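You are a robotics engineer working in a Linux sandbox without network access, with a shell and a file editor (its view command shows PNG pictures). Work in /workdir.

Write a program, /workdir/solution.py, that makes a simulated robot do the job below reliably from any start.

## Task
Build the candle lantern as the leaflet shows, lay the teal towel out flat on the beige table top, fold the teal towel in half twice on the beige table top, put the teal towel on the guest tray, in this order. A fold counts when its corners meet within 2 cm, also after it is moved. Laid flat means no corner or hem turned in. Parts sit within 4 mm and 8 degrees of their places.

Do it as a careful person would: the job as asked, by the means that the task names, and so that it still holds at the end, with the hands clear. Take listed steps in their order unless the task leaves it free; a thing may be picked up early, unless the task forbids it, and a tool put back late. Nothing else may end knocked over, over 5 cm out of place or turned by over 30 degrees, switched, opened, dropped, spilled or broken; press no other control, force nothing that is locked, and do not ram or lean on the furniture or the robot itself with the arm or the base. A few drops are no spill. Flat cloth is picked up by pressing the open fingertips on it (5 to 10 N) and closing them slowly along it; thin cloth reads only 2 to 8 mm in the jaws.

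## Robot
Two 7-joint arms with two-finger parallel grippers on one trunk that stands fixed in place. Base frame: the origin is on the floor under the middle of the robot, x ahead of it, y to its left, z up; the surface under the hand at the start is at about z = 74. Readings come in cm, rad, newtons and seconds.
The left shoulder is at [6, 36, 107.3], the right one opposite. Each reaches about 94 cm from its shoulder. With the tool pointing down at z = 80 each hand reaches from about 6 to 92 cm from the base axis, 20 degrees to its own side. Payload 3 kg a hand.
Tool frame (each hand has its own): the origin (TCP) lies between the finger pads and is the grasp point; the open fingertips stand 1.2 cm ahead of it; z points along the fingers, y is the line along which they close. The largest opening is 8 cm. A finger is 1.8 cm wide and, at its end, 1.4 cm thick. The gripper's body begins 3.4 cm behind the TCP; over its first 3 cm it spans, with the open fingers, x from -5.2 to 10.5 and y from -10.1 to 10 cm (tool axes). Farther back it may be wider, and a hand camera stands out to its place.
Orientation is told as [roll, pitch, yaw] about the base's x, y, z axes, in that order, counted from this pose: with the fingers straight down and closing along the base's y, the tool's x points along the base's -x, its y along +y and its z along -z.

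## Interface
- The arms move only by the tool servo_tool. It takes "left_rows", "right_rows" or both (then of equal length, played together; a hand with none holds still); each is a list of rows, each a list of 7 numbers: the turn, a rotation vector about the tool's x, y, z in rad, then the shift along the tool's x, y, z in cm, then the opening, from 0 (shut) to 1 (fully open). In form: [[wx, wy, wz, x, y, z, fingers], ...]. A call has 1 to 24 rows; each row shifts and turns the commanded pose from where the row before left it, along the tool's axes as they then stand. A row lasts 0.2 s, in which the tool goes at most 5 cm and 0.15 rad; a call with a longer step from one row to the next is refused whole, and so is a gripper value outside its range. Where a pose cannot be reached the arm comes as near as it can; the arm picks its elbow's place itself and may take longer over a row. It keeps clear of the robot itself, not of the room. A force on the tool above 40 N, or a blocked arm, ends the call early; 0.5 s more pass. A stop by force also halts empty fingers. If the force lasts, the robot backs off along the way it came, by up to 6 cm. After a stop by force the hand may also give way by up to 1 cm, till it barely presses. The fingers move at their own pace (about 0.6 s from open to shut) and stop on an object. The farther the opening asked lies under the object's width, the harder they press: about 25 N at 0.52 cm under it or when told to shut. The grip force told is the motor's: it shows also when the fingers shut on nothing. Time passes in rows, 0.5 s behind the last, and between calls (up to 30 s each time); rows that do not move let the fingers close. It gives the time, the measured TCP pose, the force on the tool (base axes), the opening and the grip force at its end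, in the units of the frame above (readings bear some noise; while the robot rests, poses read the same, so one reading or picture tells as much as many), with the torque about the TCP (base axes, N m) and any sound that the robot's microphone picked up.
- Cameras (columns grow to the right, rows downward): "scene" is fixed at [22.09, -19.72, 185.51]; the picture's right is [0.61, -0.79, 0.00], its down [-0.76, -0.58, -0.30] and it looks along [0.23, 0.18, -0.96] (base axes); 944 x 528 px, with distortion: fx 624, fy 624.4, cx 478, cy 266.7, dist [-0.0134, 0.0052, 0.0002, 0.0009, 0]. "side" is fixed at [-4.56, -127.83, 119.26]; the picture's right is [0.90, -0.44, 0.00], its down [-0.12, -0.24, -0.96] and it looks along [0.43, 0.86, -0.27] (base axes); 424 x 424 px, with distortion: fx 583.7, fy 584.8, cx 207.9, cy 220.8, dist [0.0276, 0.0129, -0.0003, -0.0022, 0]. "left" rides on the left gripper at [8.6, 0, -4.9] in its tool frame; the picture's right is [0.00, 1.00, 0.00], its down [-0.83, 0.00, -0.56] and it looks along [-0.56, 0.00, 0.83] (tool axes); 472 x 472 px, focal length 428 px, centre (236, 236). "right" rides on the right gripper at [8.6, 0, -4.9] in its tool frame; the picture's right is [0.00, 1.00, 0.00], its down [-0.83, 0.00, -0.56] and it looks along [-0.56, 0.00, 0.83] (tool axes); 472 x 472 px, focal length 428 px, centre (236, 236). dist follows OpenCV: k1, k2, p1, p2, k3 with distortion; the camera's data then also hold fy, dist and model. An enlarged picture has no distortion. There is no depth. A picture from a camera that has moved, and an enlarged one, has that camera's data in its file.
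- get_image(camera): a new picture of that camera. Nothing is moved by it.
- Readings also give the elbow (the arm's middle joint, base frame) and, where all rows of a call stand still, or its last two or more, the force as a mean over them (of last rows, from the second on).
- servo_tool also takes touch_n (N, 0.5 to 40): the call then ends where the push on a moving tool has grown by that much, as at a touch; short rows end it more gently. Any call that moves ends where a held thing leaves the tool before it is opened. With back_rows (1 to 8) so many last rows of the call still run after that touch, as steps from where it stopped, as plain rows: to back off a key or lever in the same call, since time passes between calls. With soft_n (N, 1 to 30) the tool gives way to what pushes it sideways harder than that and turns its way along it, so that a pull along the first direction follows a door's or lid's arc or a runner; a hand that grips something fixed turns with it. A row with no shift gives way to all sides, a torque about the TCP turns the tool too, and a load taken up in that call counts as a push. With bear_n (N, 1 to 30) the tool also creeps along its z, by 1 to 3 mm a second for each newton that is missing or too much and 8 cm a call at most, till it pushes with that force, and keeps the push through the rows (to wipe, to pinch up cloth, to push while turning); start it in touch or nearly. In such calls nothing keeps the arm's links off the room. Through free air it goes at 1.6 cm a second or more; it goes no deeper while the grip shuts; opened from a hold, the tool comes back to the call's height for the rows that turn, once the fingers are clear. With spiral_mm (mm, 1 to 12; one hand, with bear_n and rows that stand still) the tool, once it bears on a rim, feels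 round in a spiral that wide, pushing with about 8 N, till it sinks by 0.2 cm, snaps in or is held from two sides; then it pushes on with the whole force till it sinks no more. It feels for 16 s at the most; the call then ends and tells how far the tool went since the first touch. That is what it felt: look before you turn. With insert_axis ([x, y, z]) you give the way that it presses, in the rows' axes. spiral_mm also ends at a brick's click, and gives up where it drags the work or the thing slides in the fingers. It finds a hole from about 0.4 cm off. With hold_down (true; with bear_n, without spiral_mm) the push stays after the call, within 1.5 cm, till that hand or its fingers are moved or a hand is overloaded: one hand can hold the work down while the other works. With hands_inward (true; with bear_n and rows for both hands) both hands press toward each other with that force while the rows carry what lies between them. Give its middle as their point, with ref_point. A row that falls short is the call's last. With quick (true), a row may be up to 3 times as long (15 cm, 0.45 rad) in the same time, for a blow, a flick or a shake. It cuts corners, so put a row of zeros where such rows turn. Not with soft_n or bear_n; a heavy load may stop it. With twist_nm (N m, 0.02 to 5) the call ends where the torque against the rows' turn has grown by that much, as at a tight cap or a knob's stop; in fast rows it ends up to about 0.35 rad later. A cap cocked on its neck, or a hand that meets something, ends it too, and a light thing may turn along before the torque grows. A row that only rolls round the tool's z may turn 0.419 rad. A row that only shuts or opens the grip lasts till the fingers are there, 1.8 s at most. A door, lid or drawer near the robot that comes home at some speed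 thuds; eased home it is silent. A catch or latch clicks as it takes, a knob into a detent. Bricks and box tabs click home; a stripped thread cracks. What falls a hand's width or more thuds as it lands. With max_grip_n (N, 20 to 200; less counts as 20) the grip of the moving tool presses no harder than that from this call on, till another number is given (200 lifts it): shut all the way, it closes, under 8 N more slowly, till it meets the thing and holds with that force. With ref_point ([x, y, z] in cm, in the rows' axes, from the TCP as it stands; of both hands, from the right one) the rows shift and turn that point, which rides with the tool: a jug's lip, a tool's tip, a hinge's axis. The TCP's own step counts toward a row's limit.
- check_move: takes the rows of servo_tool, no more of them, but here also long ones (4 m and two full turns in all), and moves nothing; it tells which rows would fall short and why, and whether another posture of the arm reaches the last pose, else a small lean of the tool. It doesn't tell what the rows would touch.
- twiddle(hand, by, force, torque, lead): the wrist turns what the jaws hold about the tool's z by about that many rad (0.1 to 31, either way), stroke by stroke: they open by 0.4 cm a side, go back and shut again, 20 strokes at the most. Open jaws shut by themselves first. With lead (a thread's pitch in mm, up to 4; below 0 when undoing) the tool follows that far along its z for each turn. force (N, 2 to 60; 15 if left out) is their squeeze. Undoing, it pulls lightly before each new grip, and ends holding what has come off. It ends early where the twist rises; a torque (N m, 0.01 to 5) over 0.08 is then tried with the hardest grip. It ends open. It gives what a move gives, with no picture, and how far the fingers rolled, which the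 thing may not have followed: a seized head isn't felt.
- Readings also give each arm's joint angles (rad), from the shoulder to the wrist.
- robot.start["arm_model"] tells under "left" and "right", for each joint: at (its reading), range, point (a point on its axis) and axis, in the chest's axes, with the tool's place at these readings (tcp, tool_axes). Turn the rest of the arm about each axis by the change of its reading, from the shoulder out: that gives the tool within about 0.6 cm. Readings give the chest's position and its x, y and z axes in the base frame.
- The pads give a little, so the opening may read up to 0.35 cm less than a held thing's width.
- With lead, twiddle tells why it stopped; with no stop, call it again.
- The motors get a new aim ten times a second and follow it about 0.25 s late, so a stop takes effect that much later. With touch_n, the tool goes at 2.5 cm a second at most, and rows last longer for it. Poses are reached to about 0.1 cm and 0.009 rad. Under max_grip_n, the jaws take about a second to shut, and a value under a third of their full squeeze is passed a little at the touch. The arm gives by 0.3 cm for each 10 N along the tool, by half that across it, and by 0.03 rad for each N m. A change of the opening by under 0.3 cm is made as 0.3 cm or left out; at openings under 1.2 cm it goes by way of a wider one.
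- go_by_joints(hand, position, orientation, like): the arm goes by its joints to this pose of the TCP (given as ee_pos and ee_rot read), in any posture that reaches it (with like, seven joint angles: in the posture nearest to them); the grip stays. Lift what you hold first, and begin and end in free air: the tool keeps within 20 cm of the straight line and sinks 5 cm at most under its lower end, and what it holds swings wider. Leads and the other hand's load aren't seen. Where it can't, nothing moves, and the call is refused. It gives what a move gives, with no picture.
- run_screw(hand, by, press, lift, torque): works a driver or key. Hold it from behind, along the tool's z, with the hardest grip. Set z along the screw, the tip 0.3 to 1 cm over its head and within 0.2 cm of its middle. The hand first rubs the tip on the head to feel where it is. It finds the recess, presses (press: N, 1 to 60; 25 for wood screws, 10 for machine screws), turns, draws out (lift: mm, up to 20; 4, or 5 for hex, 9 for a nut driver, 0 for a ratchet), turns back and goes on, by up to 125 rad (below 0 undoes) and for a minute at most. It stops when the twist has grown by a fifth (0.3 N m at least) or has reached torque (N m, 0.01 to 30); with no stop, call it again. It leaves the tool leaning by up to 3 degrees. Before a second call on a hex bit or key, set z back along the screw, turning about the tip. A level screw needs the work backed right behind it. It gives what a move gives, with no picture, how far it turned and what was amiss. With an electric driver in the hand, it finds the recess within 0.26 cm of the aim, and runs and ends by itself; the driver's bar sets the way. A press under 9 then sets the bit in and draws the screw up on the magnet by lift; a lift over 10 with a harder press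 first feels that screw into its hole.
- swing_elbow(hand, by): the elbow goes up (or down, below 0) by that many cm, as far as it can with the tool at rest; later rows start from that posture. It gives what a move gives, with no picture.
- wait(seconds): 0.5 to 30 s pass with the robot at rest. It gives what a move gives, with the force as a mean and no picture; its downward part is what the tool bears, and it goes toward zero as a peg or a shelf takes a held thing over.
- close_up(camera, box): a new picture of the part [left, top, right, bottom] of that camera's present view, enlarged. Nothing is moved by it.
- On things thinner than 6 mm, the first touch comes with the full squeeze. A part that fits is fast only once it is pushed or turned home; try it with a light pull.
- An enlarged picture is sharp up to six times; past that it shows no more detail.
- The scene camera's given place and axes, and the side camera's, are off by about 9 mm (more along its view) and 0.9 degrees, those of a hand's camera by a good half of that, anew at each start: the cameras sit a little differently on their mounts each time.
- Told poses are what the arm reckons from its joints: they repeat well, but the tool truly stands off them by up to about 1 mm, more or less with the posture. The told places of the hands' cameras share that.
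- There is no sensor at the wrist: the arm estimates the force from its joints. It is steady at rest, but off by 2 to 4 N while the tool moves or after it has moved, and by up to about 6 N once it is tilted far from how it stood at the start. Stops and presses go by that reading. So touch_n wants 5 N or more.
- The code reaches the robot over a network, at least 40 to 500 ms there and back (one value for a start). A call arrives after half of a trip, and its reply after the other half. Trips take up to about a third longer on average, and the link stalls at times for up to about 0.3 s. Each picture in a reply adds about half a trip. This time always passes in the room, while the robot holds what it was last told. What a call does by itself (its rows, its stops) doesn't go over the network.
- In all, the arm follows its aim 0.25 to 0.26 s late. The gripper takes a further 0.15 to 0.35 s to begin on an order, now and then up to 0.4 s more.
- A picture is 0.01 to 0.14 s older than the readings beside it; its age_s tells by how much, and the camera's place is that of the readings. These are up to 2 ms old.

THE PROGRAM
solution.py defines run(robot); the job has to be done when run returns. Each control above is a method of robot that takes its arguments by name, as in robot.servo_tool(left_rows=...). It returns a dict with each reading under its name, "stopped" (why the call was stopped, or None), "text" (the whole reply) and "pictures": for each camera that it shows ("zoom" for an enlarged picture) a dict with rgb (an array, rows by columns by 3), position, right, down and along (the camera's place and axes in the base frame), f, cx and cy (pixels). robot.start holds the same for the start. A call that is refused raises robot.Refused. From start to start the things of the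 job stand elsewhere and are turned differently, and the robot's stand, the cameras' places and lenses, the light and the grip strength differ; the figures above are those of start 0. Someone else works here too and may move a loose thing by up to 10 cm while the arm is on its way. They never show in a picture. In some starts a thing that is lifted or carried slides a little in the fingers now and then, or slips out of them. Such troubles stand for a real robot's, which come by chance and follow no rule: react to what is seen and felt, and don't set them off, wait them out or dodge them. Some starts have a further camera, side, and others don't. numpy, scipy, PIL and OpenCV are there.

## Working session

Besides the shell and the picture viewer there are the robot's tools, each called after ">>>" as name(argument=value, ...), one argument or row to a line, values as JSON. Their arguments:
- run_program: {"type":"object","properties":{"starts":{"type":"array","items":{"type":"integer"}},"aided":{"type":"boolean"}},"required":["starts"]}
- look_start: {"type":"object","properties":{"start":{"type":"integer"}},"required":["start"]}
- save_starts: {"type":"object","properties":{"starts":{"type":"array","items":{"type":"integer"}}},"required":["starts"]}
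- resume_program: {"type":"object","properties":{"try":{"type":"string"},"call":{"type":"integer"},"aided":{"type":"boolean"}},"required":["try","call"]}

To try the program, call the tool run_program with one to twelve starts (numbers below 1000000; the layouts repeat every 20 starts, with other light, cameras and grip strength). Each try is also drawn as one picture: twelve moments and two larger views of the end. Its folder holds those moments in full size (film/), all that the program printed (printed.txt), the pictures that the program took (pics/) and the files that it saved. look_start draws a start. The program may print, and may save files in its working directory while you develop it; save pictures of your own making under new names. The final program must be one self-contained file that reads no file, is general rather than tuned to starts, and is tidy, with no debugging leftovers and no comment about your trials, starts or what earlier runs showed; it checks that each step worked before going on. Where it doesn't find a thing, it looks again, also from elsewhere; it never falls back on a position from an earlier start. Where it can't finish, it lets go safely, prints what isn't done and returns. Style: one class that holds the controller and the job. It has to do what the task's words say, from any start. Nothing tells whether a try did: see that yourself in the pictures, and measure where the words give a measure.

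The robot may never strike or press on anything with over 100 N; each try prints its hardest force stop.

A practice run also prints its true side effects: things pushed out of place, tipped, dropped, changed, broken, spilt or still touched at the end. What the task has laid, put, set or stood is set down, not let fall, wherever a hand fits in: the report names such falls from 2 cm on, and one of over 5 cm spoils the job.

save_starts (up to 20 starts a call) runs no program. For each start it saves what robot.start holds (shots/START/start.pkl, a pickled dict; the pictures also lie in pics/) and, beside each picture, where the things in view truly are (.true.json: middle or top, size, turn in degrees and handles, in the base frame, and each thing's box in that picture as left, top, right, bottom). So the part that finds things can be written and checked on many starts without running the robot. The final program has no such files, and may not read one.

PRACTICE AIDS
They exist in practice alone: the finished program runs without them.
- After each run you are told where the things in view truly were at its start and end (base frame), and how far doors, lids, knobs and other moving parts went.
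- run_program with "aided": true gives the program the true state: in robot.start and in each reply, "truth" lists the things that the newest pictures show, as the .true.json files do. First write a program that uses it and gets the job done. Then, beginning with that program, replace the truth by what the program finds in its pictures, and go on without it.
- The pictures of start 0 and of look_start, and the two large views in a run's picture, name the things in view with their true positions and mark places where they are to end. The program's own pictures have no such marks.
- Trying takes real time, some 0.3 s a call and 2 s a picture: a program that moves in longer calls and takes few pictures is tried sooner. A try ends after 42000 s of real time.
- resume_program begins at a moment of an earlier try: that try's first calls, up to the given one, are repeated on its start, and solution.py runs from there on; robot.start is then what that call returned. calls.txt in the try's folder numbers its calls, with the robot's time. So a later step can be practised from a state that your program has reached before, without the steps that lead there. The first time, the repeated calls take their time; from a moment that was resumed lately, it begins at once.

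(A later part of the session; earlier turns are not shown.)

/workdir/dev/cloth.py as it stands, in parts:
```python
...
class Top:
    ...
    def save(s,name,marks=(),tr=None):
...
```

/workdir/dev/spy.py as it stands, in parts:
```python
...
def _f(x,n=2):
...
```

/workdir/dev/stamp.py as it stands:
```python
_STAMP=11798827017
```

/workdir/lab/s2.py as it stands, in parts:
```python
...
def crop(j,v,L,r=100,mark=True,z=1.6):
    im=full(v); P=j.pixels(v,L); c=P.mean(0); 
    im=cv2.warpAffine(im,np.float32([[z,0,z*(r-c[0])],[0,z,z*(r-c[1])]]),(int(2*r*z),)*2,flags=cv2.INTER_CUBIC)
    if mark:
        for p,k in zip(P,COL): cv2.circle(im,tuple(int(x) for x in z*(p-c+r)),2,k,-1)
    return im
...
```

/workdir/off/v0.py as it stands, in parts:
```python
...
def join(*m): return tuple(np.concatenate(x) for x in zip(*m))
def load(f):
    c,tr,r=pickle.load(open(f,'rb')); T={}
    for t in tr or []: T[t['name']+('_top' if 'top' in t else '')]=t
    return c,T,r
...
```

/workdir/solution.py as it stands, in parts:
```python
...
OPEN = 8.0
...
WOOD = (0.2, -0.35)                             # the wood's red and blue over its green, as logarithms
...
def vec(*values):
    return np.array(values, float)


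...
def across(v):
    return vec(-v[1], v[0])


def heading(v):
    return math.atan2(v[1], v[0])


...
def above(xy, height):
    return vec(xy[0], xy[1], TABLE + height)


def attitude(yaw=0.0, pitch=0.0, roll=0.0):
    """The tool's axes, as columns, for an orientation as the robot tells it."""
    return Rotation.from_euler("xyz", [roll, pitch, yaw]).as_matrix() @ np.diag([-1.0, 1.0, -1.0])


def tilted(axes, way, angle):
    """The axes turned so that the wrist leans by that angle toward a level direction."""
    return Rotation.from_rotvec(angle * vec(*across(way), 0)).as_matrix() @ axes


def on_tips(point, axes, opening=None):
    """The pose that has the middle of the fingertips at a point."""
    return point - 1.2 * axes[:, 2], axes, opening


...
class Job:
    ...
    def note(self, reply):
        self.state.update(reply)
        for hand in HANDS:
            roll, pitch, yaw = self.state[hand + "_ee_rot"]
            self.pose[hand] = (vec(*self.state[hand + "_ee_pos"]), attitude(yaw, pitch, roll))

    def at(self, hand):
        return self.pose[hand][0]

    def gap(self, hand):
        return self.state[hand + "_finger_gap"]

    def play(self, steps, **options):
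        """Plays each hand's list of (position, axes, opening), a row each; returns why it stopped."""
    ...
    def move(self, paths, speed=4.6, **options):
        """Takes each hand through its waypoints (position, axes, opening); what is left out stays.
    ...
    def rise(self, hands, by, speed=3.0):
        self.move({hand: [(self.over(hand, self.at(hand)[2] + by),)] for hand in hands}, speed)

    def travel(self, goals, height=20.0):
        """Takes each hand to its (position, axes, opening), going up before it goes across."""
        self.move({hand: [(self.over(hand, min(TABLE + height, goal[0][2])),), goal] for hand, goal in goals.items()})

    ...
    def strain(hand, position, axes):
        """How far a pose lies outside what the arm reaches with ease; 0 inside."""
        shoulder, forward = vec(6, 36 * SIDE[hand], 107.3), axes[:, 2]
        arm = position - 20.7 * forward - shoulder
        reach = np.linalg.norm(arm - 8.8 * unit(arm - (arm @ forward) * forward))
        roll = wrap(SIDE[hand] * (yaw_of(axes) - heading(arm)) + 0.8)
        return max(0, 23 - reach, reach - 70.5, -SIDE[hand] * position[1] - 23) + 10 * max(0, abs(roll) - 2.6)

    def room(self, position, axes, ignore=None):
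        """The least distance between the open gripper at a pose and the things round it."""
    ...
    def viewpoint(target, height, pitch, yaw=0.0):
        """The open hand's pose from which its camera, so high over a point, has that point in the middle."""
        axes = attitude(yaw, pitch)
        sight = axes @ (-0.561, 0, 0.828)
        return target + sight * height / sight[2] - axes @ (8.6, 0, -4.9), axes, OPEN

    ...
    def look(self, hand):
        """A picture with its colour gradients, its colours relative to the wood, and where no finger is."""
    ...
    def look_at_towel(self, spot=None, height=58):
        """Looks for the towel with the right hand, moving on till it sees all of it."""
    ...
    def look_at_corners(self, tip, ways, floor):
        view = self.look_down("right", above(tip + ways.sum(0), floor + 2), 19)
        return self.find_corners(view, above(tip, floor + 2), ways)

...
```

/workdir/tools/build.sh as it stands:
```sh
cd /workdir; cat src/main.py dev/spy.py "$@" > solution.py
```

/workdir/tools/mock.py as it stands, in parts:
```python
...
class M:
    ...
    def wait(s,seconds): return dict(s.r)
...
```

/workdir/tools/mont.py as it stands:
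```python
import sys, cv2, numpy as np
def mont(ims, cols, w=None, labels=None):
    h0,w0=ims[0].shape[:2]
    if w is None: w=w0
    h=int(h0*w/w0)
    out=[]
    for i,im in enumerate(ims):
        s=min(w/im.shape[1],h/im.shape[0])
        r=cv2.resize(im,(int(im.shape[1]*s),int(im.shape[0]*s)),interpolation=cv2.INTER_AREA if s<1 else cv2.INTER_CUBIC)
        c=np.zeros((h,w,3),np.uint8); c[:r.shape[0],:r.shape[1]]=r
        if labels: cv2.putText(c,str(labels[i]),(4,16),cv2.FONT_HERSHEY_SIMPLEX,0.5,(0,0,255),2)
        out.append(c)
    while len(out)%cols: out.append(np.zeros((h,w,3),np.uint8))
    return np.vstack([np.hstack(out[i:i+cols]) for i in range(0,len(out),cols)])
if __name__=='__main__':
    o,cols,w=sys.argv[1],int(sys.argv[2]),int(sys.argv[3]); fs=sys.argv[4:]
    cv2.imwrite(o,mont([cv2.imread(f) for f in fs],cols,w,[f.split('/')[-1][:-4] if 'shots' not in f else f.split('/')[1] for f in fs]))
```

```bash
cd /workdir; cat > dev/r0.py <<'E'
import os, json, glob
from PIL import Image as _Im
_CAP=3000
def _K(j): return np.array(j.robot.truth.get('teal towel',{}).get('own_corners',np.zeros((4,3))))-[0,0,74]
def _T(j,tag):
    K=_K(j); K=K[np.argsort(K[:,2])]; print('T',tag,' '.join(_f(k,2) for k in K),'top',round(j.robot.truth.get('teal towel',{}).get('top_z',74)-74,2),flush=True)
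def _setup(j,cx=73.4,cy=-9.0):
    j.near,j.wall=cx-34,cy+64
    j.tray=Record(middle=vec(cx-13,cy-34.5),axis=vec(1,0),length=35,width=22); j.pocket=above((cx+.5,cy-34.5),1.55)
    j.leaflet=Record(foot=vec(75.5,2.9),back=vec(1,0))
def _shot(j,tag,target,height,pitch,yaw,half=9,hand='right'):
    pose=j.viewpoint(target,height,pitch,yaw); room=j.room(*pose[:2]); st=j.strain(hand,*pose[:2])
    print('shot',tag,_f(pose[0],1),'room',round(room,1),'strain',round(st,1),flush=True)
    if room<1.5: return
    j.travel({hand:(pose[0]+(0,0,10),pose[1],OPEN)}); j.move({hand:[pose]},2.5)
    v=j.look(hand); _Im.fromarray(v.picture['rgb']).save(f's_{tag}.png')
    j.rise([hand],10)
def _press(j,tag,xy,yaw,pitch=-0.2,force=12,top=7,low=1.2):
    axes=attitude(yaw,pitch)
    print('press',tag,_f(xy,1),'room',round(j.room(*on_tips(above(xy,2.6),axes)[:2]),1),flush=True)
    j.travel({'right':on_tips(above(xy,14),axes,0)}); j.move({'right':[on_tips(above(xy,top),axes,0)]},3)
    j.move({'right':[on_tips(above(xy,low),axes,0)]},0.5,touch_n=force)
    print('   at',_f(j.at('right')+1.2*axes[:,2]-(0,0,74)),j.state['right_wrist_force']); _T(j,tag+' down')
    j.rise(['right'],7,2); _T(j,tag+' up')
E
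cat > dev/r1.py <<'E'
def _job(j):
    _setup(j); j.wood['right']=vec(*WOOD,5.1)
    p=j.look_at_towel(vec(56.9,-43.5),42); _T(j,'start')
    K=_K(j); tip=K[K[:,2].argmax()][:2]
    ax=p.box.axis*np.sign(p.box.axis[0]); out=across(ax)
    def views(tag):
        _shot(j,tag+'a',above(tip-5*ax,2.5),8,-0.6,-1.4)
        _shot(j,tag+'b',above(tip-3*out,2.5),9,-0.5,-2.2)
    views('0')
    _shot(j,'0c',above(tip-8*ax-6*out,2.5),14,-0.5,0.2)
    _press(j,'nose_end',tip-2.0*ax-12.0*out,heading(ax))
    _press(j,'nose_mid',tip-10*ax-12.0*out,heading(ax))
    _shot(j,'1a',above(tip-5*ax,2.5),8,-0.6,-1.4)
    _press(j,'hem8',tip-8*ax-1.5*out,heading(ax))
    _press(j,'hem3',tip-2.5*ax-0.6*out,heading(ax))
    _shot(j,'2a',above(tip-5*ax,2.5),8,-0.6,-1.4)
E
echo "_STAMP=1$(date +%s)" > dev/stamp.py; sh tools/build.sh dev/stamp.py dev/r0.py dev/r1.py; python3 - <<'E'
import runpy,numpy as np,pickle
g=runpy.run_path('/workdir/solution.py')
class R: start=pickle.load(open('/workdir/shots/3/start.pkl','rb'))
j=g['Job'](R); g['_setup'](j); ab=g['above']; tip=np.array([64.6,-35.7]); ax=np.array([.96,.28]); out=np.array([-.28,.96])
for a in [(ab(tip-5*ax,2.5),8,-0.6,-1.4),(ab(tip-3*out,2.5),9,-0.5,-2.2),(ab(tip-8*ax-6*out,2.5),14,-0.5,0.2)]:
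    p=j.viewpoint(*a); print(p[0].round(1),j.room(*p[:2]),j.strain('right',*p[:2]))
for xy in (tip-2*ax-12*out,tip-10*ax-12*out,tip-8*ax-1.5*out):
    for yaw in (.28,.28+1.57,.28-1.57):
        A=g['attitude'](yaw,-.2); p=g['on_tips'](ab(xy,2.6),A); print(xy,yaw,round(j.room(*p[:2]),1),j.strain('right',*p[:2]))
E
```

```text
[ 58.  -26.8  85.3] 8.313199794192727 0
[ 69.9 -32.4  85.3] 2.789244440221683 5.186474653305528
[ 41.6 -47.1  90.3] 12.533004864514353 1.996804177974763
[ 66.04 -47.78] 0.28 0.6 0
[ 66.04 -47.78] 1.85 -2.3 0
[ 66.04 -47.78] -1.29 -2.7 0
[ 58.36 -50.02] 0.28 0.9 0
[ 58.36 -50.02] 1.85 0.9 0
[ 58.36 -50.02] -1.29 0.9 0
[ 57.34 -39.38] 0.28 0.9 0
[ 57.34 -39.38] 1.85 0.9 0
[ 57.34 -39.38] -1.29 0.9 0
```

>>> resume_program(
  try="056_start523",
  call=264,
  aided=true,
)

```text
start 523: the program ran to its end; ended at 564 s after 38 calls; force stops 0; side effects: none; picture: runs/058_start523/film.png
truly, at the start (base frame, cm): brass candle cup middle [50.6, 40.7, 75.1], turned 177.0 degrees; votive candle middle [66.5, 25.8, 76.7], turned 173.0 degrees; amber glass chimney middle [48.2, 25.6, 78.2], turned -119.0 degrees; teal towel middle [63.6, -11.4, 76.0], its own corners [[57.9, -7.9, 74.3], [67.7, 1.0, 74.7], [70.7, -23.5, 74.3], [51.0, -14.4, 74.6]], 28% lying open; beige table top top [73.4, -9.0, 74.0], turned -90.0 degrees; guest tray top [56.9, -43.5, 74.6], turned -90.0 degrees; guest tray middle [60.4, -43.5, 75.1], turned -90.0 degrees; leaflet middle [85.2, 2.9, 87.3], turned -91.0 degrees
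truly, at the end (base frame, cm): brass candle cup middle [74.0, -43.6, 75.7], turned -170.0 degrees; votive candle middle [74.0, -43.6, 77.7], turned 171.0 degrees; amber glass chimney middle [73.9, -43.5, 79.2], turned -119.0 degrees; teal towel middle [56.5, -44.4, 75.8], its own corners [[65.0, -34.3, 76.2], [66.0, -35.8, 75.4], [65.2, -36.0, 74.9], [64.8, -35.8, 77.7]], 27% lying open; beige table top top [73.4, -9.0, 74.0], turned -90.0 degrees; guest tray top [56.9, -43.5, 74.6], turned -90.0 degrees; guest tray middle [60.4, -43.5, 75.1], turned -90.0 degrees
```

```bash
cd /workdir; cut -c1-230 runs/058_start523/log.txt; ls runs/058_start523; python3 tools/mont.py v/a.png 3 520 runs/058_start523/s_*.png
```

```text
497s #2 look_at_towel  -> towel(area 371 24.6x16.0 at [56.1 -44.7] ax [0.97 0.25] tips [43 -41]105 [65 -34]112 [69 -49]129 [46 -54]132 [69 -47]150) v1 T [65.1 -34.5 2.2] [65.9 -35.8 1.4] [65.2 -36.0 0.9] [64.6 -35.7 4.2] open 0.26
T start [65.20 -36.00 0.90] [65.90 -35.80 1.40] [65.10 -34.50 2.20] [64.60 -35.70 4.20] top 4.3
shot 0a [58.0 -26.7 85.3] room 8.3 strain 0
shot 0b [69.8 -32.5 85.3] room 2.8 strain 5.2
shot 0c [41.4 -47.0 90.3] room 12.5 strain 2.3
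press nose_end [65.7 -47.8] room 0.9
   at [65.79 -47.79 2.15] [-0.3, -1.5, 2.8]
T nose_end down [65.20 -36.00 0.90] [65.90 -35.80 1.40] [65.10 -34.50 2.20] [64.80 -35.80 4.10] top 4.1
T nose_end up [65.20 -36.00 0.90] [65.90 -35.90 1.40] [65.10 -34.50 2.20] [64.80 -35.80 4.10] top 4.1
press nose_mid [57.9 -49.8] room 0.9
   at [58.11 -49.86 2.10] [-1.3, -2.1, 4.0]
T nose_mid down [65.20 -36.00 0.90] [66.00 -35.90 1.40] [65.10 -34.50 2.20] [64.90 -36.10 4.10] top 4.1
T nose_mid up [65.20 -36.00 0.90] [66.00 -35.90 1.40] [65.10 -34.50 2.20] [64.90 -36.00 4.10] top 4.1
shot 1a [58.0 -26.7 85.3] room 8.3 strain 0
   SHORT right [] [58.0 -26.7 95.3] [57.9 -29.2 95.3] [2.85, -0.14, -2.571, 2.271, -0.836, 0.935, 2.075]
   SHORT right [] [58.0 -26.7 85.3] [57.9 -29.1 95.2] [2.848, -0.143, -2.567, 2.272, -0.841, 0.934, 2.079]
press hem8 [57.2 -39.2] room 0.9
   at [57.24 -39.21 2.10] [0.4, -1.5, 4.1]
T hem8 down [65.20 -36.00 0.90] [66.00 -35.90 1.40] [64.90 -34.40 2.20] [64.70 -35.90 4.00] top 4.0
T hem8 up [65.20 -36.00 0.90] [66.00 -35.90 1.40] [64.90 -34.40 2.20] [64.80 -36.00 4.00] top 4.0
press hem3 [62.3 -36.9] room 0.9
   at [62.39 -36.92 2.05] [-2.0, -2.5, 3.5]
T hem3 down [65.20 -36.00 0.90] [66.00 -35.80 1.60] [64.70 -34.40 2.40] [64.50 -35.50 2.80] top 3.7
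T hem3 up [65.20 -36.00 0.90] [66.00 -35.80 1.40] [65.00 -34.30 2.20] [64.80 -35.80 3.70] top 3.7
shot 2a [58.0 -26.7 85.3] room 8.3 strain 0
   SHORT right [] [58.0 -26.7 95.3] [58.4 -27.9 95.2] [2.852, -0.171, -2.546, 2.239, -0.838, 0.96, 2.072]
   SHORT right [] [58.0 -26.7 85.3] [58.4 -27.9 95.0] [2.85, -0.173, -2.545, 2.239, -0.843, 0.958, 2.075]
END 563.6 real 79
arm.txt
calls.txt
film
film.png
log.txt
p001_look_at_towel_r.pkl
p002_x_r.pkl
p003_x_r.pkl
p004_x_r.pkl
p005_x_r.pkl
p006_x_r.pkl
pics
printed.txt
s_0a.png
s_0b.png
s_0c.png
s_1a.png
s_2a.png
solution.py
```

View /workdir/v/a.png

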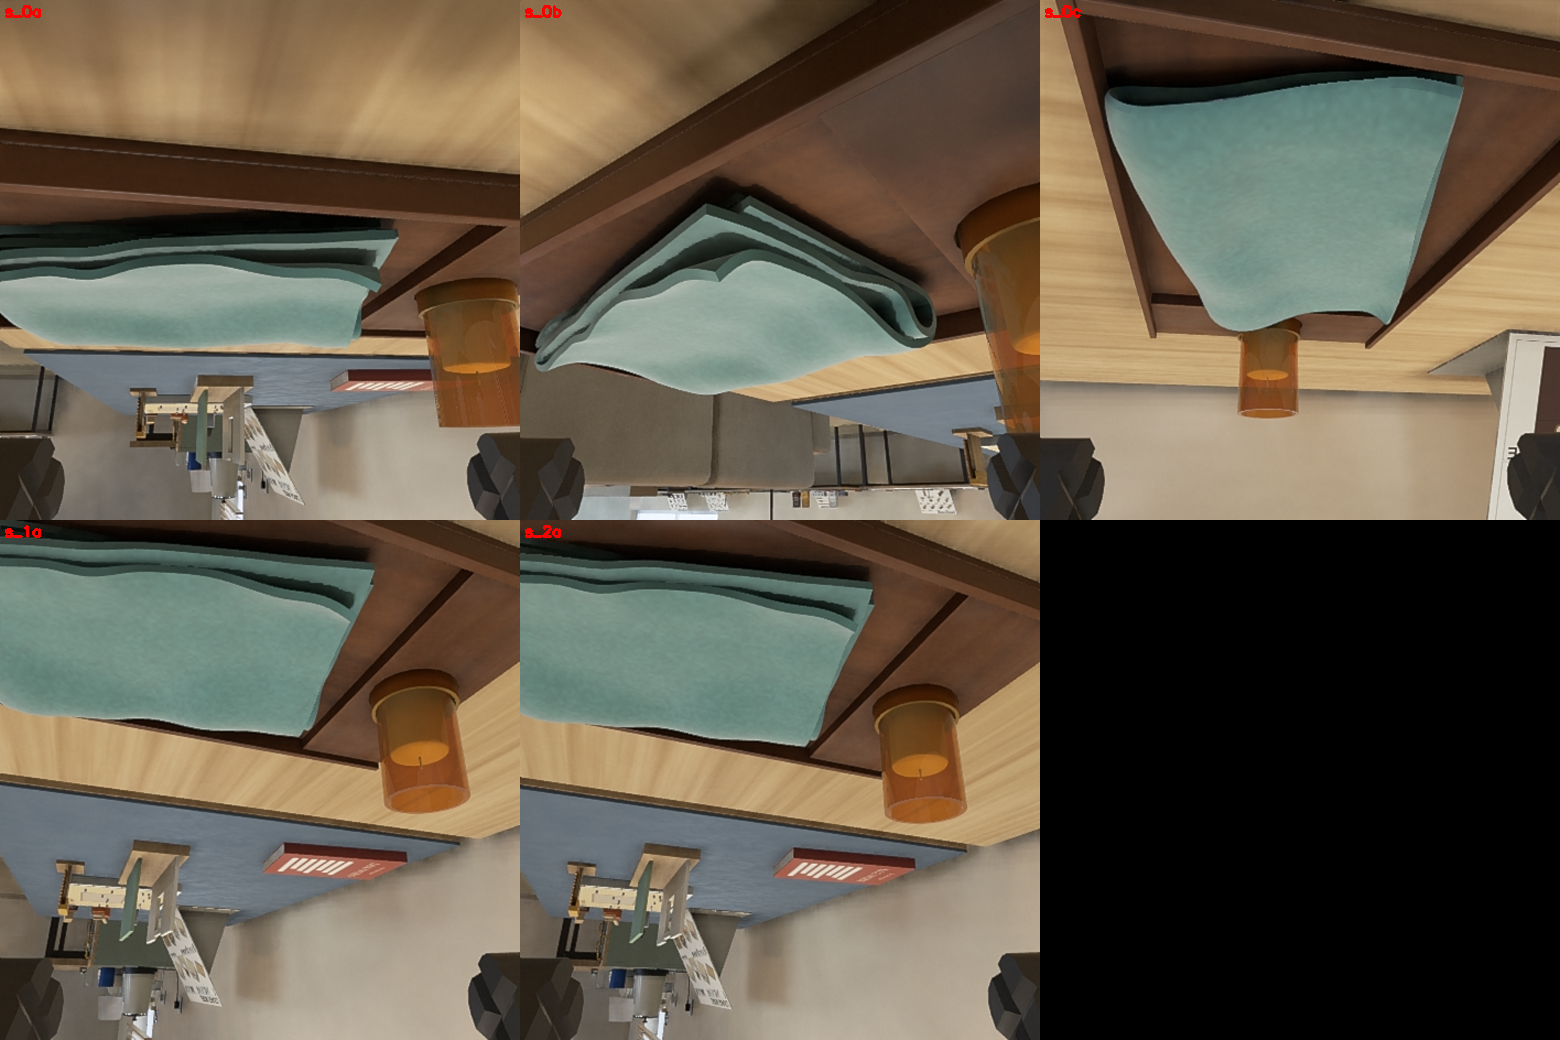

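```bash
cd /workdir; python3 - <<'E'
from PIL import Image
a=Image.open('runs/058_start523/s_0a.png').rotate(180).crop((60,140,472,300)).resize((1440,560),Image.LANCZOS)
b=Image.open('runs/058_start523/s_0b.png').rotate(180).crop((60,100,472,330)).resize((1440,804),Image.LANCZOS)
im=Image.new('RGB',(1440,1364)); im.paste(a,(0,0)); im.paste(b,(0,560)); im.save('v/a.png')
E
```

```text
(no output)
```

View /workdir/v/a.png

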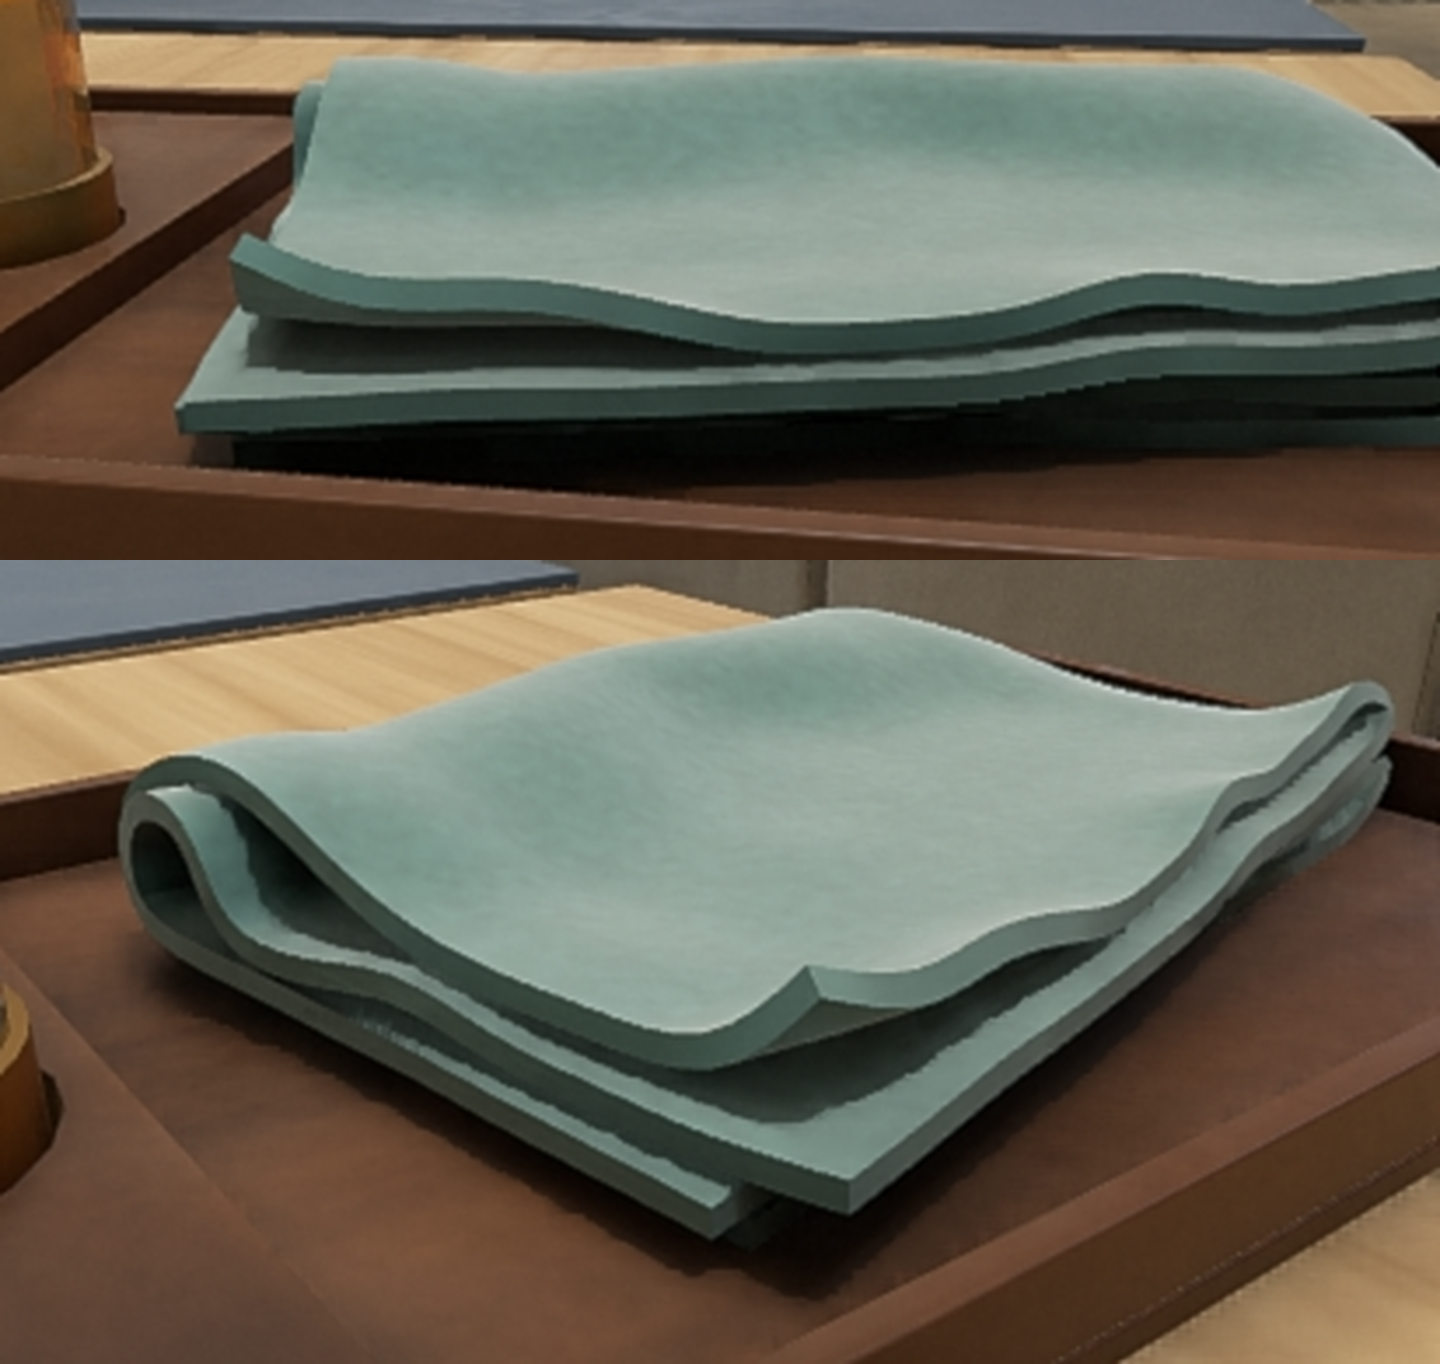

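```bash
cd /workdir; python3 - <<'E'
import glob,json,numpy as np
Z={'flat':[],'half':[]}
for d in sorted(glob.glob('runs/04[68]_start*')):
    for l in open(d+'/log.txt'):
        if l.startswith('DATA'):
            r=json.loads(l[5:])
            if r['tag'] in Z: Z[r['tag']].append([*np.array(r['K'])[r['O']][:,2],r['top']])
np.set_printoptions(precision=1,suppress=True,linewidth=220)
for k,v in Z.items(): print(k); print(np.array(v).T)
E
```

```text
flat
[[ 1.2  1.5  1.5  0.9  1.5  0.3  0.8  0.3  0.4  0.3  0.6  0.3  0.3  0.3  0.6  0.3  0.3  0.9  0.3  0.6  0.3  1.3  0.8  0.3  1.3  1.2  0.3  0.7  0.4  0.3  0.6  0.6  0.9  1.   0.9  0.6  0.9  1.   0.3  0.8  0.5  0.6  0.9
   2.1  1.1  1.2  1.1  1.2  1.1  0.3  0.3  0.3  0.3  1.5  1.1  0.3  0.3]
 [ 0.7  0.9  0.5  0.3  1.5  0.3  0.8  0.3  1.3  0.3  1.2  0.9  1.2  1.2  1.2  0.8  1.2  1.5  0.7  0.3  0.3  1.2  0.3  0.3  1.   1.3  1.   0.3  0.3  0.9  1.5 -1.2  1.7  1.1  0.3  0.8  0.6  0.3  1.2  0.3  1.1  0.3  1.3
   0.7  1.4  1.2  0.5  2.1  0.7  1.3  1.5  0.3  1.5  0.6  0.3  0.5  0.3]
 [ 0.3  0.5  0.3  0.3  0.3  0.3  0.5  0.3  0.3  0.3  0.3  0.3  0.3  0.3  0.3  0.3  0.3  0.3  1.5  0.3  0.3  0.3  0.3  0.3  0.8  0.8  0.3  0.3  0.3  0.4  0.3  0.3  0.3  0.3  0.3  0.6  0.4  0.4  0.8  0.7  0.3  0.3  0.4
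   0.3  0.7  0.6  0.3  1.   0.3  0.4  0.3  0.6  0.4  0.3  0.4  0.4  0.3]
 [ 0.4  0.3  1.   0.6  0.8  0.3  1.1  1.5  0.3  0.3  0.4  0.3  1.6  0.4  0.7  1.   0.5  0.3  0.3  1.5  0.3  0.3  1.3  0.3  0.3  0.3  0.6  0.7  0.4  0.3  0.3  1.2  0.3  1.4  0.4  0.4  0.3  0.4  0.3  0.3  0.8  0.6  1.2
   0.3  0.3  0.7  0.3  0.3  0.3  0.3  0.3  0.4  0.5  0.4  0.5  0.4  1.5]
 [ 1.2  1.5  1.5  1.2  1.5  0.7  1.2  1.5  1.3  1.2  1.3  1.2  1.6  1.2  1.4  1.   1.2  1.5  1.5  1.5  1.1  1.3  1.5  0.6  1.3  1.3  1.1  1.4  0.8  1.3  1.5  1.2  1.7  1.4  1.2  1.2  1.1  1.3  1.2  1.   1.2  1.1  1.5
   2.1  1.4  1.3  1.1  2.1  1.2  1.3  1.5  1.2  1.5  1.5  1.4  1.1  1.5]]
half
[[ 0.3  0.3  0.3  0.3  0.3  0.4  0.3  0.6  0.3  0.3  0.3  0.4  0.3  0.5  0.7  0.3  0.6  0.3  0.4  0.3  0.6  0.3  0.3  0.3  0.3  1.2  0.6  0.3  0.3  0.6  0.3  0.3  0.3  0.6  0.3  0.3  0.3  0.3  0.4  0.3  0.3  0.3  0.3
   0.2  0.3  0.3  0.3  0.3  0.4  0.7  2.5  0.3  0.6  0.2  0.3  0.7  0.3]
 [ 1.1  1.3  1.1  0.6  1.7  1.   1.2  0.3  1.7  0.9  1.4  1.5  1.7  1.5  1.6  1.3  1.7  2.3  1.1  0.8  1.1  1.6  0.7  0.9  1.5  1.3  1.4  0.8  0.7  1.5  1.9  1.1  2.3  1.7  0.8  1.3  1.2  0.9  1.7  0.8  1.4  0.7  1.7
   1.9  1.7  1.5  0.9  1.9  1.1  1.6  2.7  0.7  2.   1.5  0.9  1.5  0.7]
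 [ 0.9  1.2  0.8  0.8  1.1  0.7  1.   0.8  0.8  0.5  0.8  1.   0.6  0.8  0.8  0.5  0.7  0.8  1.9  0.8  0.9  0.7  0.8  0.7  1.4  0.8  0.7  0.7  0.7  1.   0.8  0.7  0.9  0.5  0.6  1.3  1.   1.   1.4  1.2  1.   0.5  1.4
   1.   1.4  1.3  0.5  1.3  0.9  1.   3.2  1.2  0.9  0.8  1.   1.   1.4]
 [ 0.3  0.6  0.3  0.3  0.4  0.3  0.3  0.3  0.3  0.4  0.3  0.4  0.3  0.3  0.3  0.2  0.3  0.3  0.8  0.3  0.3  0.3  0.2  0.3  0.5  0.3  0.2  0.3  0.3  0.3  0.3  0.3  0.6  0.2  0.3  0.3  0.3  0.3  0.5  0.4  0.2  0.3  0.2
   0.5  0.5  0.3  0.3  0.3  0.4  0.3  2.7  0.3  0.3  0.3  0.3  0.3  0.3]
 [ 1.5  3.5  3.7  3.7  2.8  2.8  3.7  4.3  3.8  3.3  3.7  3.6  3.8  3.6  3.5  3.4  5.   3.8  4.9  4.6  3.4  4.6  3.7  2.9  1.8  1.3  3.6  3.7  4.7  3.8  3.8  4.1  3.7  4.1  1.8  3.3  4.7  3.5  3.1  1.4  3.4  4.5  3.8
   3.4  3.4  3.5  1.6  1.9  3.8  3.  24.9  4.   4.   3.7  3.8  1.6  3.6]]
```

```bash
cd /workdir
cat >> dev/r0.py <<'E'
def _begin(j):
    _setup(j); j.wood['right']=vec(*WOOD,5.1)
    p=j.look_at_towel(vec(56.9,-43.5),42); _T(j,'start')
    K=_K(j); ax=p.box.axis*np.sign(p.box.axis[0]); j.i4=int(K[:,2].argmax())
    return ax,across(ax)
def _tip(j): return _K(j)[j.i4][:2]
def _ridge(j,tag,ax,out,along,cover,opening,final,force,floor=0.6,reverse=True,slant=0.0):
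    """outer fingertip covers the hem by 'cover'; inner stays"""
    axes=attitude(heading(ax),-0.2); inner=_tip(j)-along*ax-(cover+opening)*out
    ax2=tilted(axes,out,slant)
    def pose(gap,h): return on_tips(above(inner,h)+ax2[:,1]*gap/2,ax2,gap)
    j.travel({'right':pose(opening,13)}); j.move({'right':[pose(opening,floor+4.6)]},3)
    j.move({'right':[pose(opening,floor+1.0)]},0.4,touch_n=6)
    h=j.at('right')[2]-pose(opening,0)[0][2]; print('   h',round(h,2),j.state['right_wrist_force']); _T(j,tag+' pressed')
    gaps=[opening]+list(np.arange(opening,final-.01,-.35))+[final]*2
    j.play({'right':[pose(g,h) for g in gaps]},bear_n=force); print('   gap',j.gap('right'),j.state['right_wrist_force']); _T(j,tag+' closed')
    h=j.at('right')[2]-pose(final,0)[0][2]
    if reverse: j.play({'right':[pose(g,h) for g in gaps[::-1]]},bear_n=force); _T(j,tag+' opened')
    else: j.play({'right':[pose(g,h+0.12*i) for i,g in enumerate(gaps[::-1])]}); _T(j,tag+' opened')
    j.rise(['right'],7,2); _T(j,tag+' up')
def _side(j,tag,ax,out):
    _shot(j,tag,above(_tip(j)-3*out,2.5),10,-0.45,-1.9)
E
cat > dev/r2.py <<'E'
def _job(j):
    ax,out=_begin(j)
    axes=attitude(heading(ax),-0.2); xy=_tip(j)-0.6*ax-0.4*out
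    j.travel({'right':on_tips(above(xy,14),axes,0)}); j.move({'right':[on_tips(above(xy,6),axes,0)]},3)
    j.move({'right':[on_tips(above(xy,1.2),axes,0)]},0.5,touch_n=8); _T(j,'down')
    j.note(j.robot.wait(seconds=15)); j.rise(['right'],7,2); _T(j,'long press up')
    _press(j,'veryhem',_tip(j)-0.6*ax+1.5*out,heading(ax),force=20,low=0.7)
    _ridge(j,'r1',ax,out,1.0,0.0,2.6,1.0,6)
    _side(j,'a',ax,out)
E
echo "_STAMP=1$(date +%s)" > dev/stamp.py; sh tools/build.sh dev/stamp.py dev/r0.py dev/r2.py; python3 -m py_compile solution.py && echo ok
```

```text
ok
```

>>> resume_program(
  try="056_start523",
  call=264,
  aided=true,
)

```text
start 523: the program ran to its end; ended at 548 s after 21 calls; force stops 0; side effects: none; picture: runs/059_start523/film.png
truly, at the start (base frame, cm): brass candle cup middle [50.6, 40.7, 75.1], turned 177.0 degrees; votive candle middle [66.5, 25.8, 76.7], turned 173.0 degrees; amber glass chimney middle [48.2, 25.6, 78.2], turned -119.0 degrees; teal towel middle [63.6, -11.4, 76.0], its own corners [[57.9, -7.9, 74.3], [67.7, 1.0, 74.7], [70.7, -23.5, 74.3], [51.0, -14.4, 74.6]], 28% lying open; beige table top top [73.4, -9.0, 74.0], turned -90.0 degrees; guest tray top [56.9, -43.5, 74.6], turned -90.0 degrees; guest tray middle [60.4, -43.5, 75.1], turned -90.0 degrees; leaflet middle [85.2, 2.9, 87.3], turned -91.0 degrees
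truly, at the end (base frame, cm): brass candle cup middle [74.0, -43.6, 75.7], turned -170.0 degrees; votive candle middle [74.0, -43.6, 77.7], turned 171.0 degrees; amber glass chimney middle [73.9, -43.5, 79.2], turned -119.0 degrees; teal towel middle [56.4, -44.4, 75.9], its own corners [[65.0, -34.5, 76.1], [65.8, -35.8, 75.4], [65.1, -36.0, 74.9], [64.7, -35.4, 77.2]], 26% lying open; beige table top top [73.4, -9.0, 74.0], turned -90.0 degrees; guest tray top [56.8, -43.5, 74.6], turned -90.0 degrees; guest tray middle [60.4, -43.5, 75.1], turned -90.0 degrees; leaflet middle [85.2, 2.9, 87.3], turned -91.0 degrees
```

```bash
cd /workdir; d=$(ls -d runs/*_start523 | tail -1); echo $d; tail -n +2 $d/log.txt | cut -c1-200; python3 -c "
from PIL import Image
Image.open('$d/s_a.png').rotate(180).crop((0,100,472,360)).resize((1100,606),Image.LANCZOS).save('v/a.png')"
```

```text
runs/059_start523
T start [65.20 -36.00 0.90] [65.90 -35.80 1.40] [65.10 -34.50 2.20] [64.60 -35.70 4.20] top 4.3
T down [65.20 -36.00 0.80] [66.00 -35.90 1.20] [65.10 -34.60 1.60] [64.70 -35.30 1.90] top 4.2
T long press up [65.10 -35.90 0.90] [65.90 -35.80 1.40] [65.10 -34.50 2.20] [64.60 -35.50 3.60] top 4.2
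press veryhem [63.6 -34.2] room -0.3
   at [63.63 -34.10 2.39] [-2.0, -1.0, 2.6]
T veryhem down [65.10 -36.00 0.80] [65.80 -35.80 1.40] [65.00 -34.50 1.50] [64.60 -35.20 2.20] top 4.2
T veryhem up [65.10 -35.90 0.90] [65.90 -35.80 1.40] [65.10 -34.50 2.20] [64.60 -35.40 3.30] top 4.2
   h 2.25 [-0.5, -2.2, 2.4]
T r1 pressed [65.20 -36.00 0.80] [65.90 -35.80 1.50] [65.10 -34.60 1.70] [64.70 -35.30 2.10] top 4.2
   gap 0.99 [-0.3, -1.8, 5.6]
T r1 closed [65.20 -36.30 0.80] [65.90 -36.10 1.40] [65.10 -34.90 1.70] [64.70 -35.70 2.00] top 4.2
T r1 opened [65.20 -36.10 0.80] [65.90 -36.00 1.40] [65.00 -34.60 1.60] [64.70 -35.30 2.00] top 4.2
T r1 up [65.10 -36.00 0.90] [65.80 -35.80 1.40] [65.00 -34.50 2.10] [64.70 -35.40 3.20] top 4.2
shot a [67.8 -31.3 85.8] room 5.3 strain 3.0
END 548.1 real 115
```

View /workdir/v/a.png

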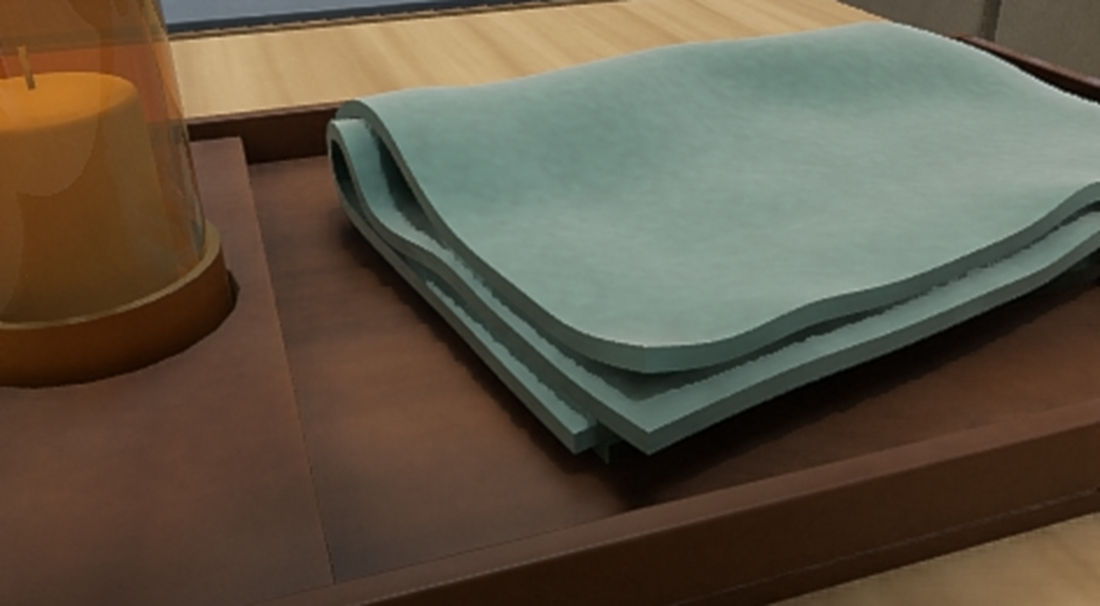

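```bash
cd /workdir; cat > dev/r3.py <<'E'
def _job(j):
    ax,out=_begin(j)
    _ridge(j,'r1',ax,out,1.2,0.1,3.8,1.7,7)
    _side(j,'a',ax,out)
    _ridge(j,'r2',ax,out,1.2,0.4,3.6,1.5,10)
    _side(j,'b',ax,out)
E
cat > tools/rs.sh <<'E'
cd /workdir; d=$(ls -d runs/*_start$1 | tail -1); echo $d; tail -n +2 $d/log.txt | cut -c1-200; python3 - <<F
from PIL import Image
import glob
fs=sorted(glob.glob('$d/s_*.png')); im=Image.new('RGB',(760*min(2,max(1,len(fs))),420*((len(fs)+1)//2 or 1)))
for i,f in enumerate(fs): im.paste(Image.open(f).rotate(180).crop((0,100,472,360)).resize((760,420),Image.LANCZOS),(i%2*760,i//2*420))
im.save('v/a.png')
F
E
echo "_STAMP=1$(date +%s)" > dev/stamp.py; sh tools/build.sh dev/stamp.py dev/r0.py dev/r3.py; python3 -m py_compile solution.py && echo ok
```

```text
ok
```

>>> resume_program(
  try="056_start523",
  call=264,
  aided=true,
)

```text
start 523: the program ran to its end; ended at 540 s after 22 calls; force stops 0; side effects: none; picture: runs/060_start523/film.png
truly, at the start (base frame, cm): brass candle cup middle [50.6, 40.7, 75.1], turned 177.0 degrees; votive candle middle [66.5, 25.8, 76.7], turned 173.0 degrees; amber glass chimney middle [48.2, 25.6, 78.2], turned -119.0 degrees; teal towel middle [63.6, -11.4, 76.0], its own corners [[57.9, -7.9, 74.3], [67.7, 1.0, 74.7], [70.7, -23.5, 74.3], [51.0, -14.4, 74.6]], 28% lying open; beige table top top [73.4, -9.0, 74.0], turned -90.0 degrees; guest tray top [56.9, -43.5, 74.6], turned -90.0 degrees; guest tray middle [60.4, -43.5, 75.1], turned -90.0 degrees; leaflet middle [85.2, 2.9, 87.3], turned -91.0 degrees
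truly, at the end (base frame, cm): brass candle cup middle [74.0, -43.6, 75.7], turned -170.0 degrees; votive candle middle [74.0, -43.6, 77.7], turned 171.0 degrees; amber glass chimney middle [73.9, -43.5, 79.2], turned -119.0 degrees; teal towel middle [56.8, -44.9, 75.9], its own corners [[65.3, -35.7, 76.0], [66.0, -36.8, 75.5], [65.3, -36.9, 74.9], [65.9, -36.7, 76.9]], 26% lying open; beige table top top [73.4, -9.0, 74.0], turned -90.0 degrees; guest tray top [56.9, -43.5, 74.6], turned -90.0 degrees; guest tray middle [60.4, -43.5, 75.1], turned -90.0 degrees; leaflet middle [85.2, 2.9, 87.3], turned -91.0 degrees
```

```bash
sh /workdir/tools/rs.sh 523
```

```text
runs/060_start523
T start [65.20 -36.00 0.90] [65.90 -35.80 1.40] [65.10 -34.50 2.20] [64.60 -35.70 4.20] top 4.3
   h 2.28 [-1.8, -1.9, 2.5]
T r1 pressed [65.20 -36.00 0.80] [65.90 -35.90 1.60] [65.00 -34.60 1.80] [64.70 -35.20 2.20] top 4.2
   gap 1.73 [-1.1, 2.2, 6.8]
T r1 closed [65.30 -36.90 0.80] [65.80 -36.50 1.40] [64.50 -35.70 1.50] [64.50 -36.50 1.90] top 4.1
T r1 opened [65.20 -37.00 0.90] [65.80 -36.80 1.50] [64.90 -35.80 2.00] [64.60 -36.50 3.10] top 4.1
T r1 up [65.10 -36.80 0.90] [65.80 -36.60 1.50] [65.00 -35.60 2.00] [65.40 -36.30 3.00] top 4.1
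shot a [68.6 -32.2 85.8] room 4.3 strain 2.9
   h 2.2 [0.0, -1.2, 2.6]
T r2 pressed [65.10 -36.80 0.80] [65.80 -36.60 1.30] [65.00 -35.60 1.50] [65.40 -36.30 2.10] top 4.0
   !! #16 stopped in row 9 (right hand): the held thing left the tool; the commanded pose is now the measured one
   gap 1.47 [-0.4, -1.2, 4.3]
T r2 closed [65.30 -37.20 0.80] [66.00 -36.90 1.20] [64.80 -36.40 1.90] [65.40 -37.40 2.00] top 3.9
T r2 opened [65.10 -36.90 0.70] [65.80 -36.70 1.10] [64.70 -35.70 1.30] [65.40 -36.60 1.80] top 3.9
T r2 up [65.30 -36.90 0.90] [66.00 -36.80 1.50] [65.30 -35.70 2.00] [65.90 -36.70 2.90] top 4.0
shot b [69.1 -32.6 85.8] room 3.9 strain 2.8
END 540.2 real 78
```

View /workdir/v/a.png

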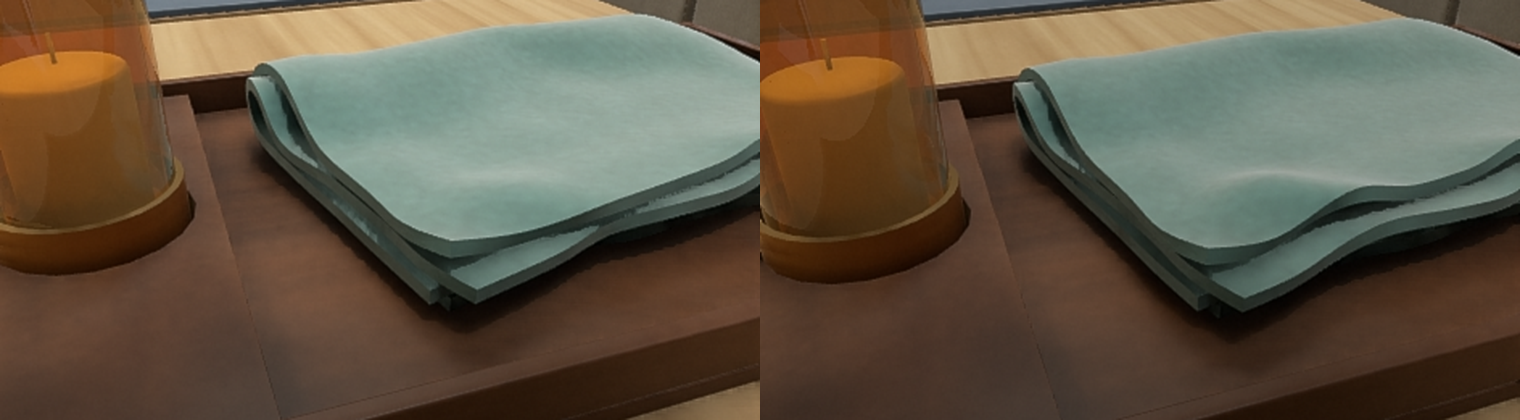

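```bash
cd /workdir; cat >> dev/r0.py <<'E'
def _pat(j,tag,top,ways,floor,along,cover,force,slant=0.15,opening=3.1):
    axes=attitude(heading(ways[0])+math.pi/2,-0.2)      # y axis along -ways[0] (outward)
    axes=tilted(axes,-ways[0],slant)
    edge=top+(cover,along)@ways
    def pose(h): return on_tips(above(edge,floor+h)-axes[:,1]*opening/2,axes,opening)
    j.travel({'right':pose(11)}); j.move({'right':[pose(4.6)]},3)
    j.move({'right':[pose(0.6)]},0.5,touch_n=force)
    print('   h',round(j.at('right')[2]-pose(0)[0][2],2),j.state['right_wrist_force'],'room',round(j.room(*j.pose['right']),1),'y',_f(axes[:,1])); _T(j,tag+' pressed')
    j.rise(['right'],4,2); _T(j,tag+' up')
E
cat > dev/r4.py <<'E'
def _job(j):
    ax,out=_begin(j); ways=np.array([-out,-ax]); print(ways,-across(ways[0]))
    c=j.look_at_corners(_tip(j),ways,0.6); print(_f(c))
    _pat(j,'p1',c.top,ways,0.6,0.6,0.4,12)
    _pat(j,'p2',c.top,ways,0.6,2.8,0.4,12)
    _pat(j,'p3',c.top,ways,0.6,5.0,0.4,12)
    c=j.look_at_corners(c.outer,ways,0.6); print(_f(c))
    _pat(j,'p4',c.top,ways,0.6,0.0,0.5,15)
    _side(j,'a',ax,out)
E
echo "_STAMP=1$(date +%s)" > dev/stamp.py; sh tools/build.sh dev/stamp.py dev/r0.py dev/r4.py; python3 -m py_compile solution.py && echo ok
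```

```text
ok
```

>>> resume_program(
  try="056_start523",
  call=264,
  aided=true,
)

```text
start 523: the program ran to its end; ended at 539 s after 26 calls; force stops 0; side effects: none; picture: runs/061_start523/film.png
truly, at the start (base frame, cm): brass candle cup middle [50.6, 40.7, 75.1], turned 177.0 degrees; votive candle middle [66.5, 25.8, 76.7], turned 173.0 degrees; amber glass chimney middle [48.2, 25.6, 78.2], turned -119.0 degrees; teal towel middle [63.6, -11.4, 76.0], its own corners [[57.9, -7.9, 74.3], [67.7, 1.0, 74.7], [70.7, -23.5, 74.3], [51.0, -14.4, 74.6]], 28% lying open; beige table top top [73.4, -9.0, 74.0], turned -90.0 degrees; guest tray top [56.9, -43.5, 74.6], turned -90.0 degrees; guest tray middle [60.4, -43.5, 75.1], turned -90.0 degrees; leaflet middle [85.2, 2.9, 87.3], turned -91.0 degrees
truly, at the end (base frame, cm): brass candle cup middle [74.0, -43.6, 75.7], turned -170.0 degrees; votive candle middle [74.0, -43.6, 77.7], turned 171.0 degrees; amber glass chimney middle [73.9, -43.5, 79.2], turned -119.0 degrees; teal towel middle [56.5, -44.4, 75.9], its own corners [[65.1, -34.5, 76.1], [66.0, -35.8, 75.4], [65.2, -36.0, 74.9], [65.0, -35.5, 77.2]], 26% lying open; beige table top top [73.4, -9.0, 74.0], turned -90.0 degrees; guest tray top [56.9, -43.5, 74.6], turned -90.0 degrees; guest tray middle [60.4, -43.5, 75.1], turned -90.0 degrees; leaflet middle [85.2, 2.9, 87.3], turned -91.0 degrees
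```

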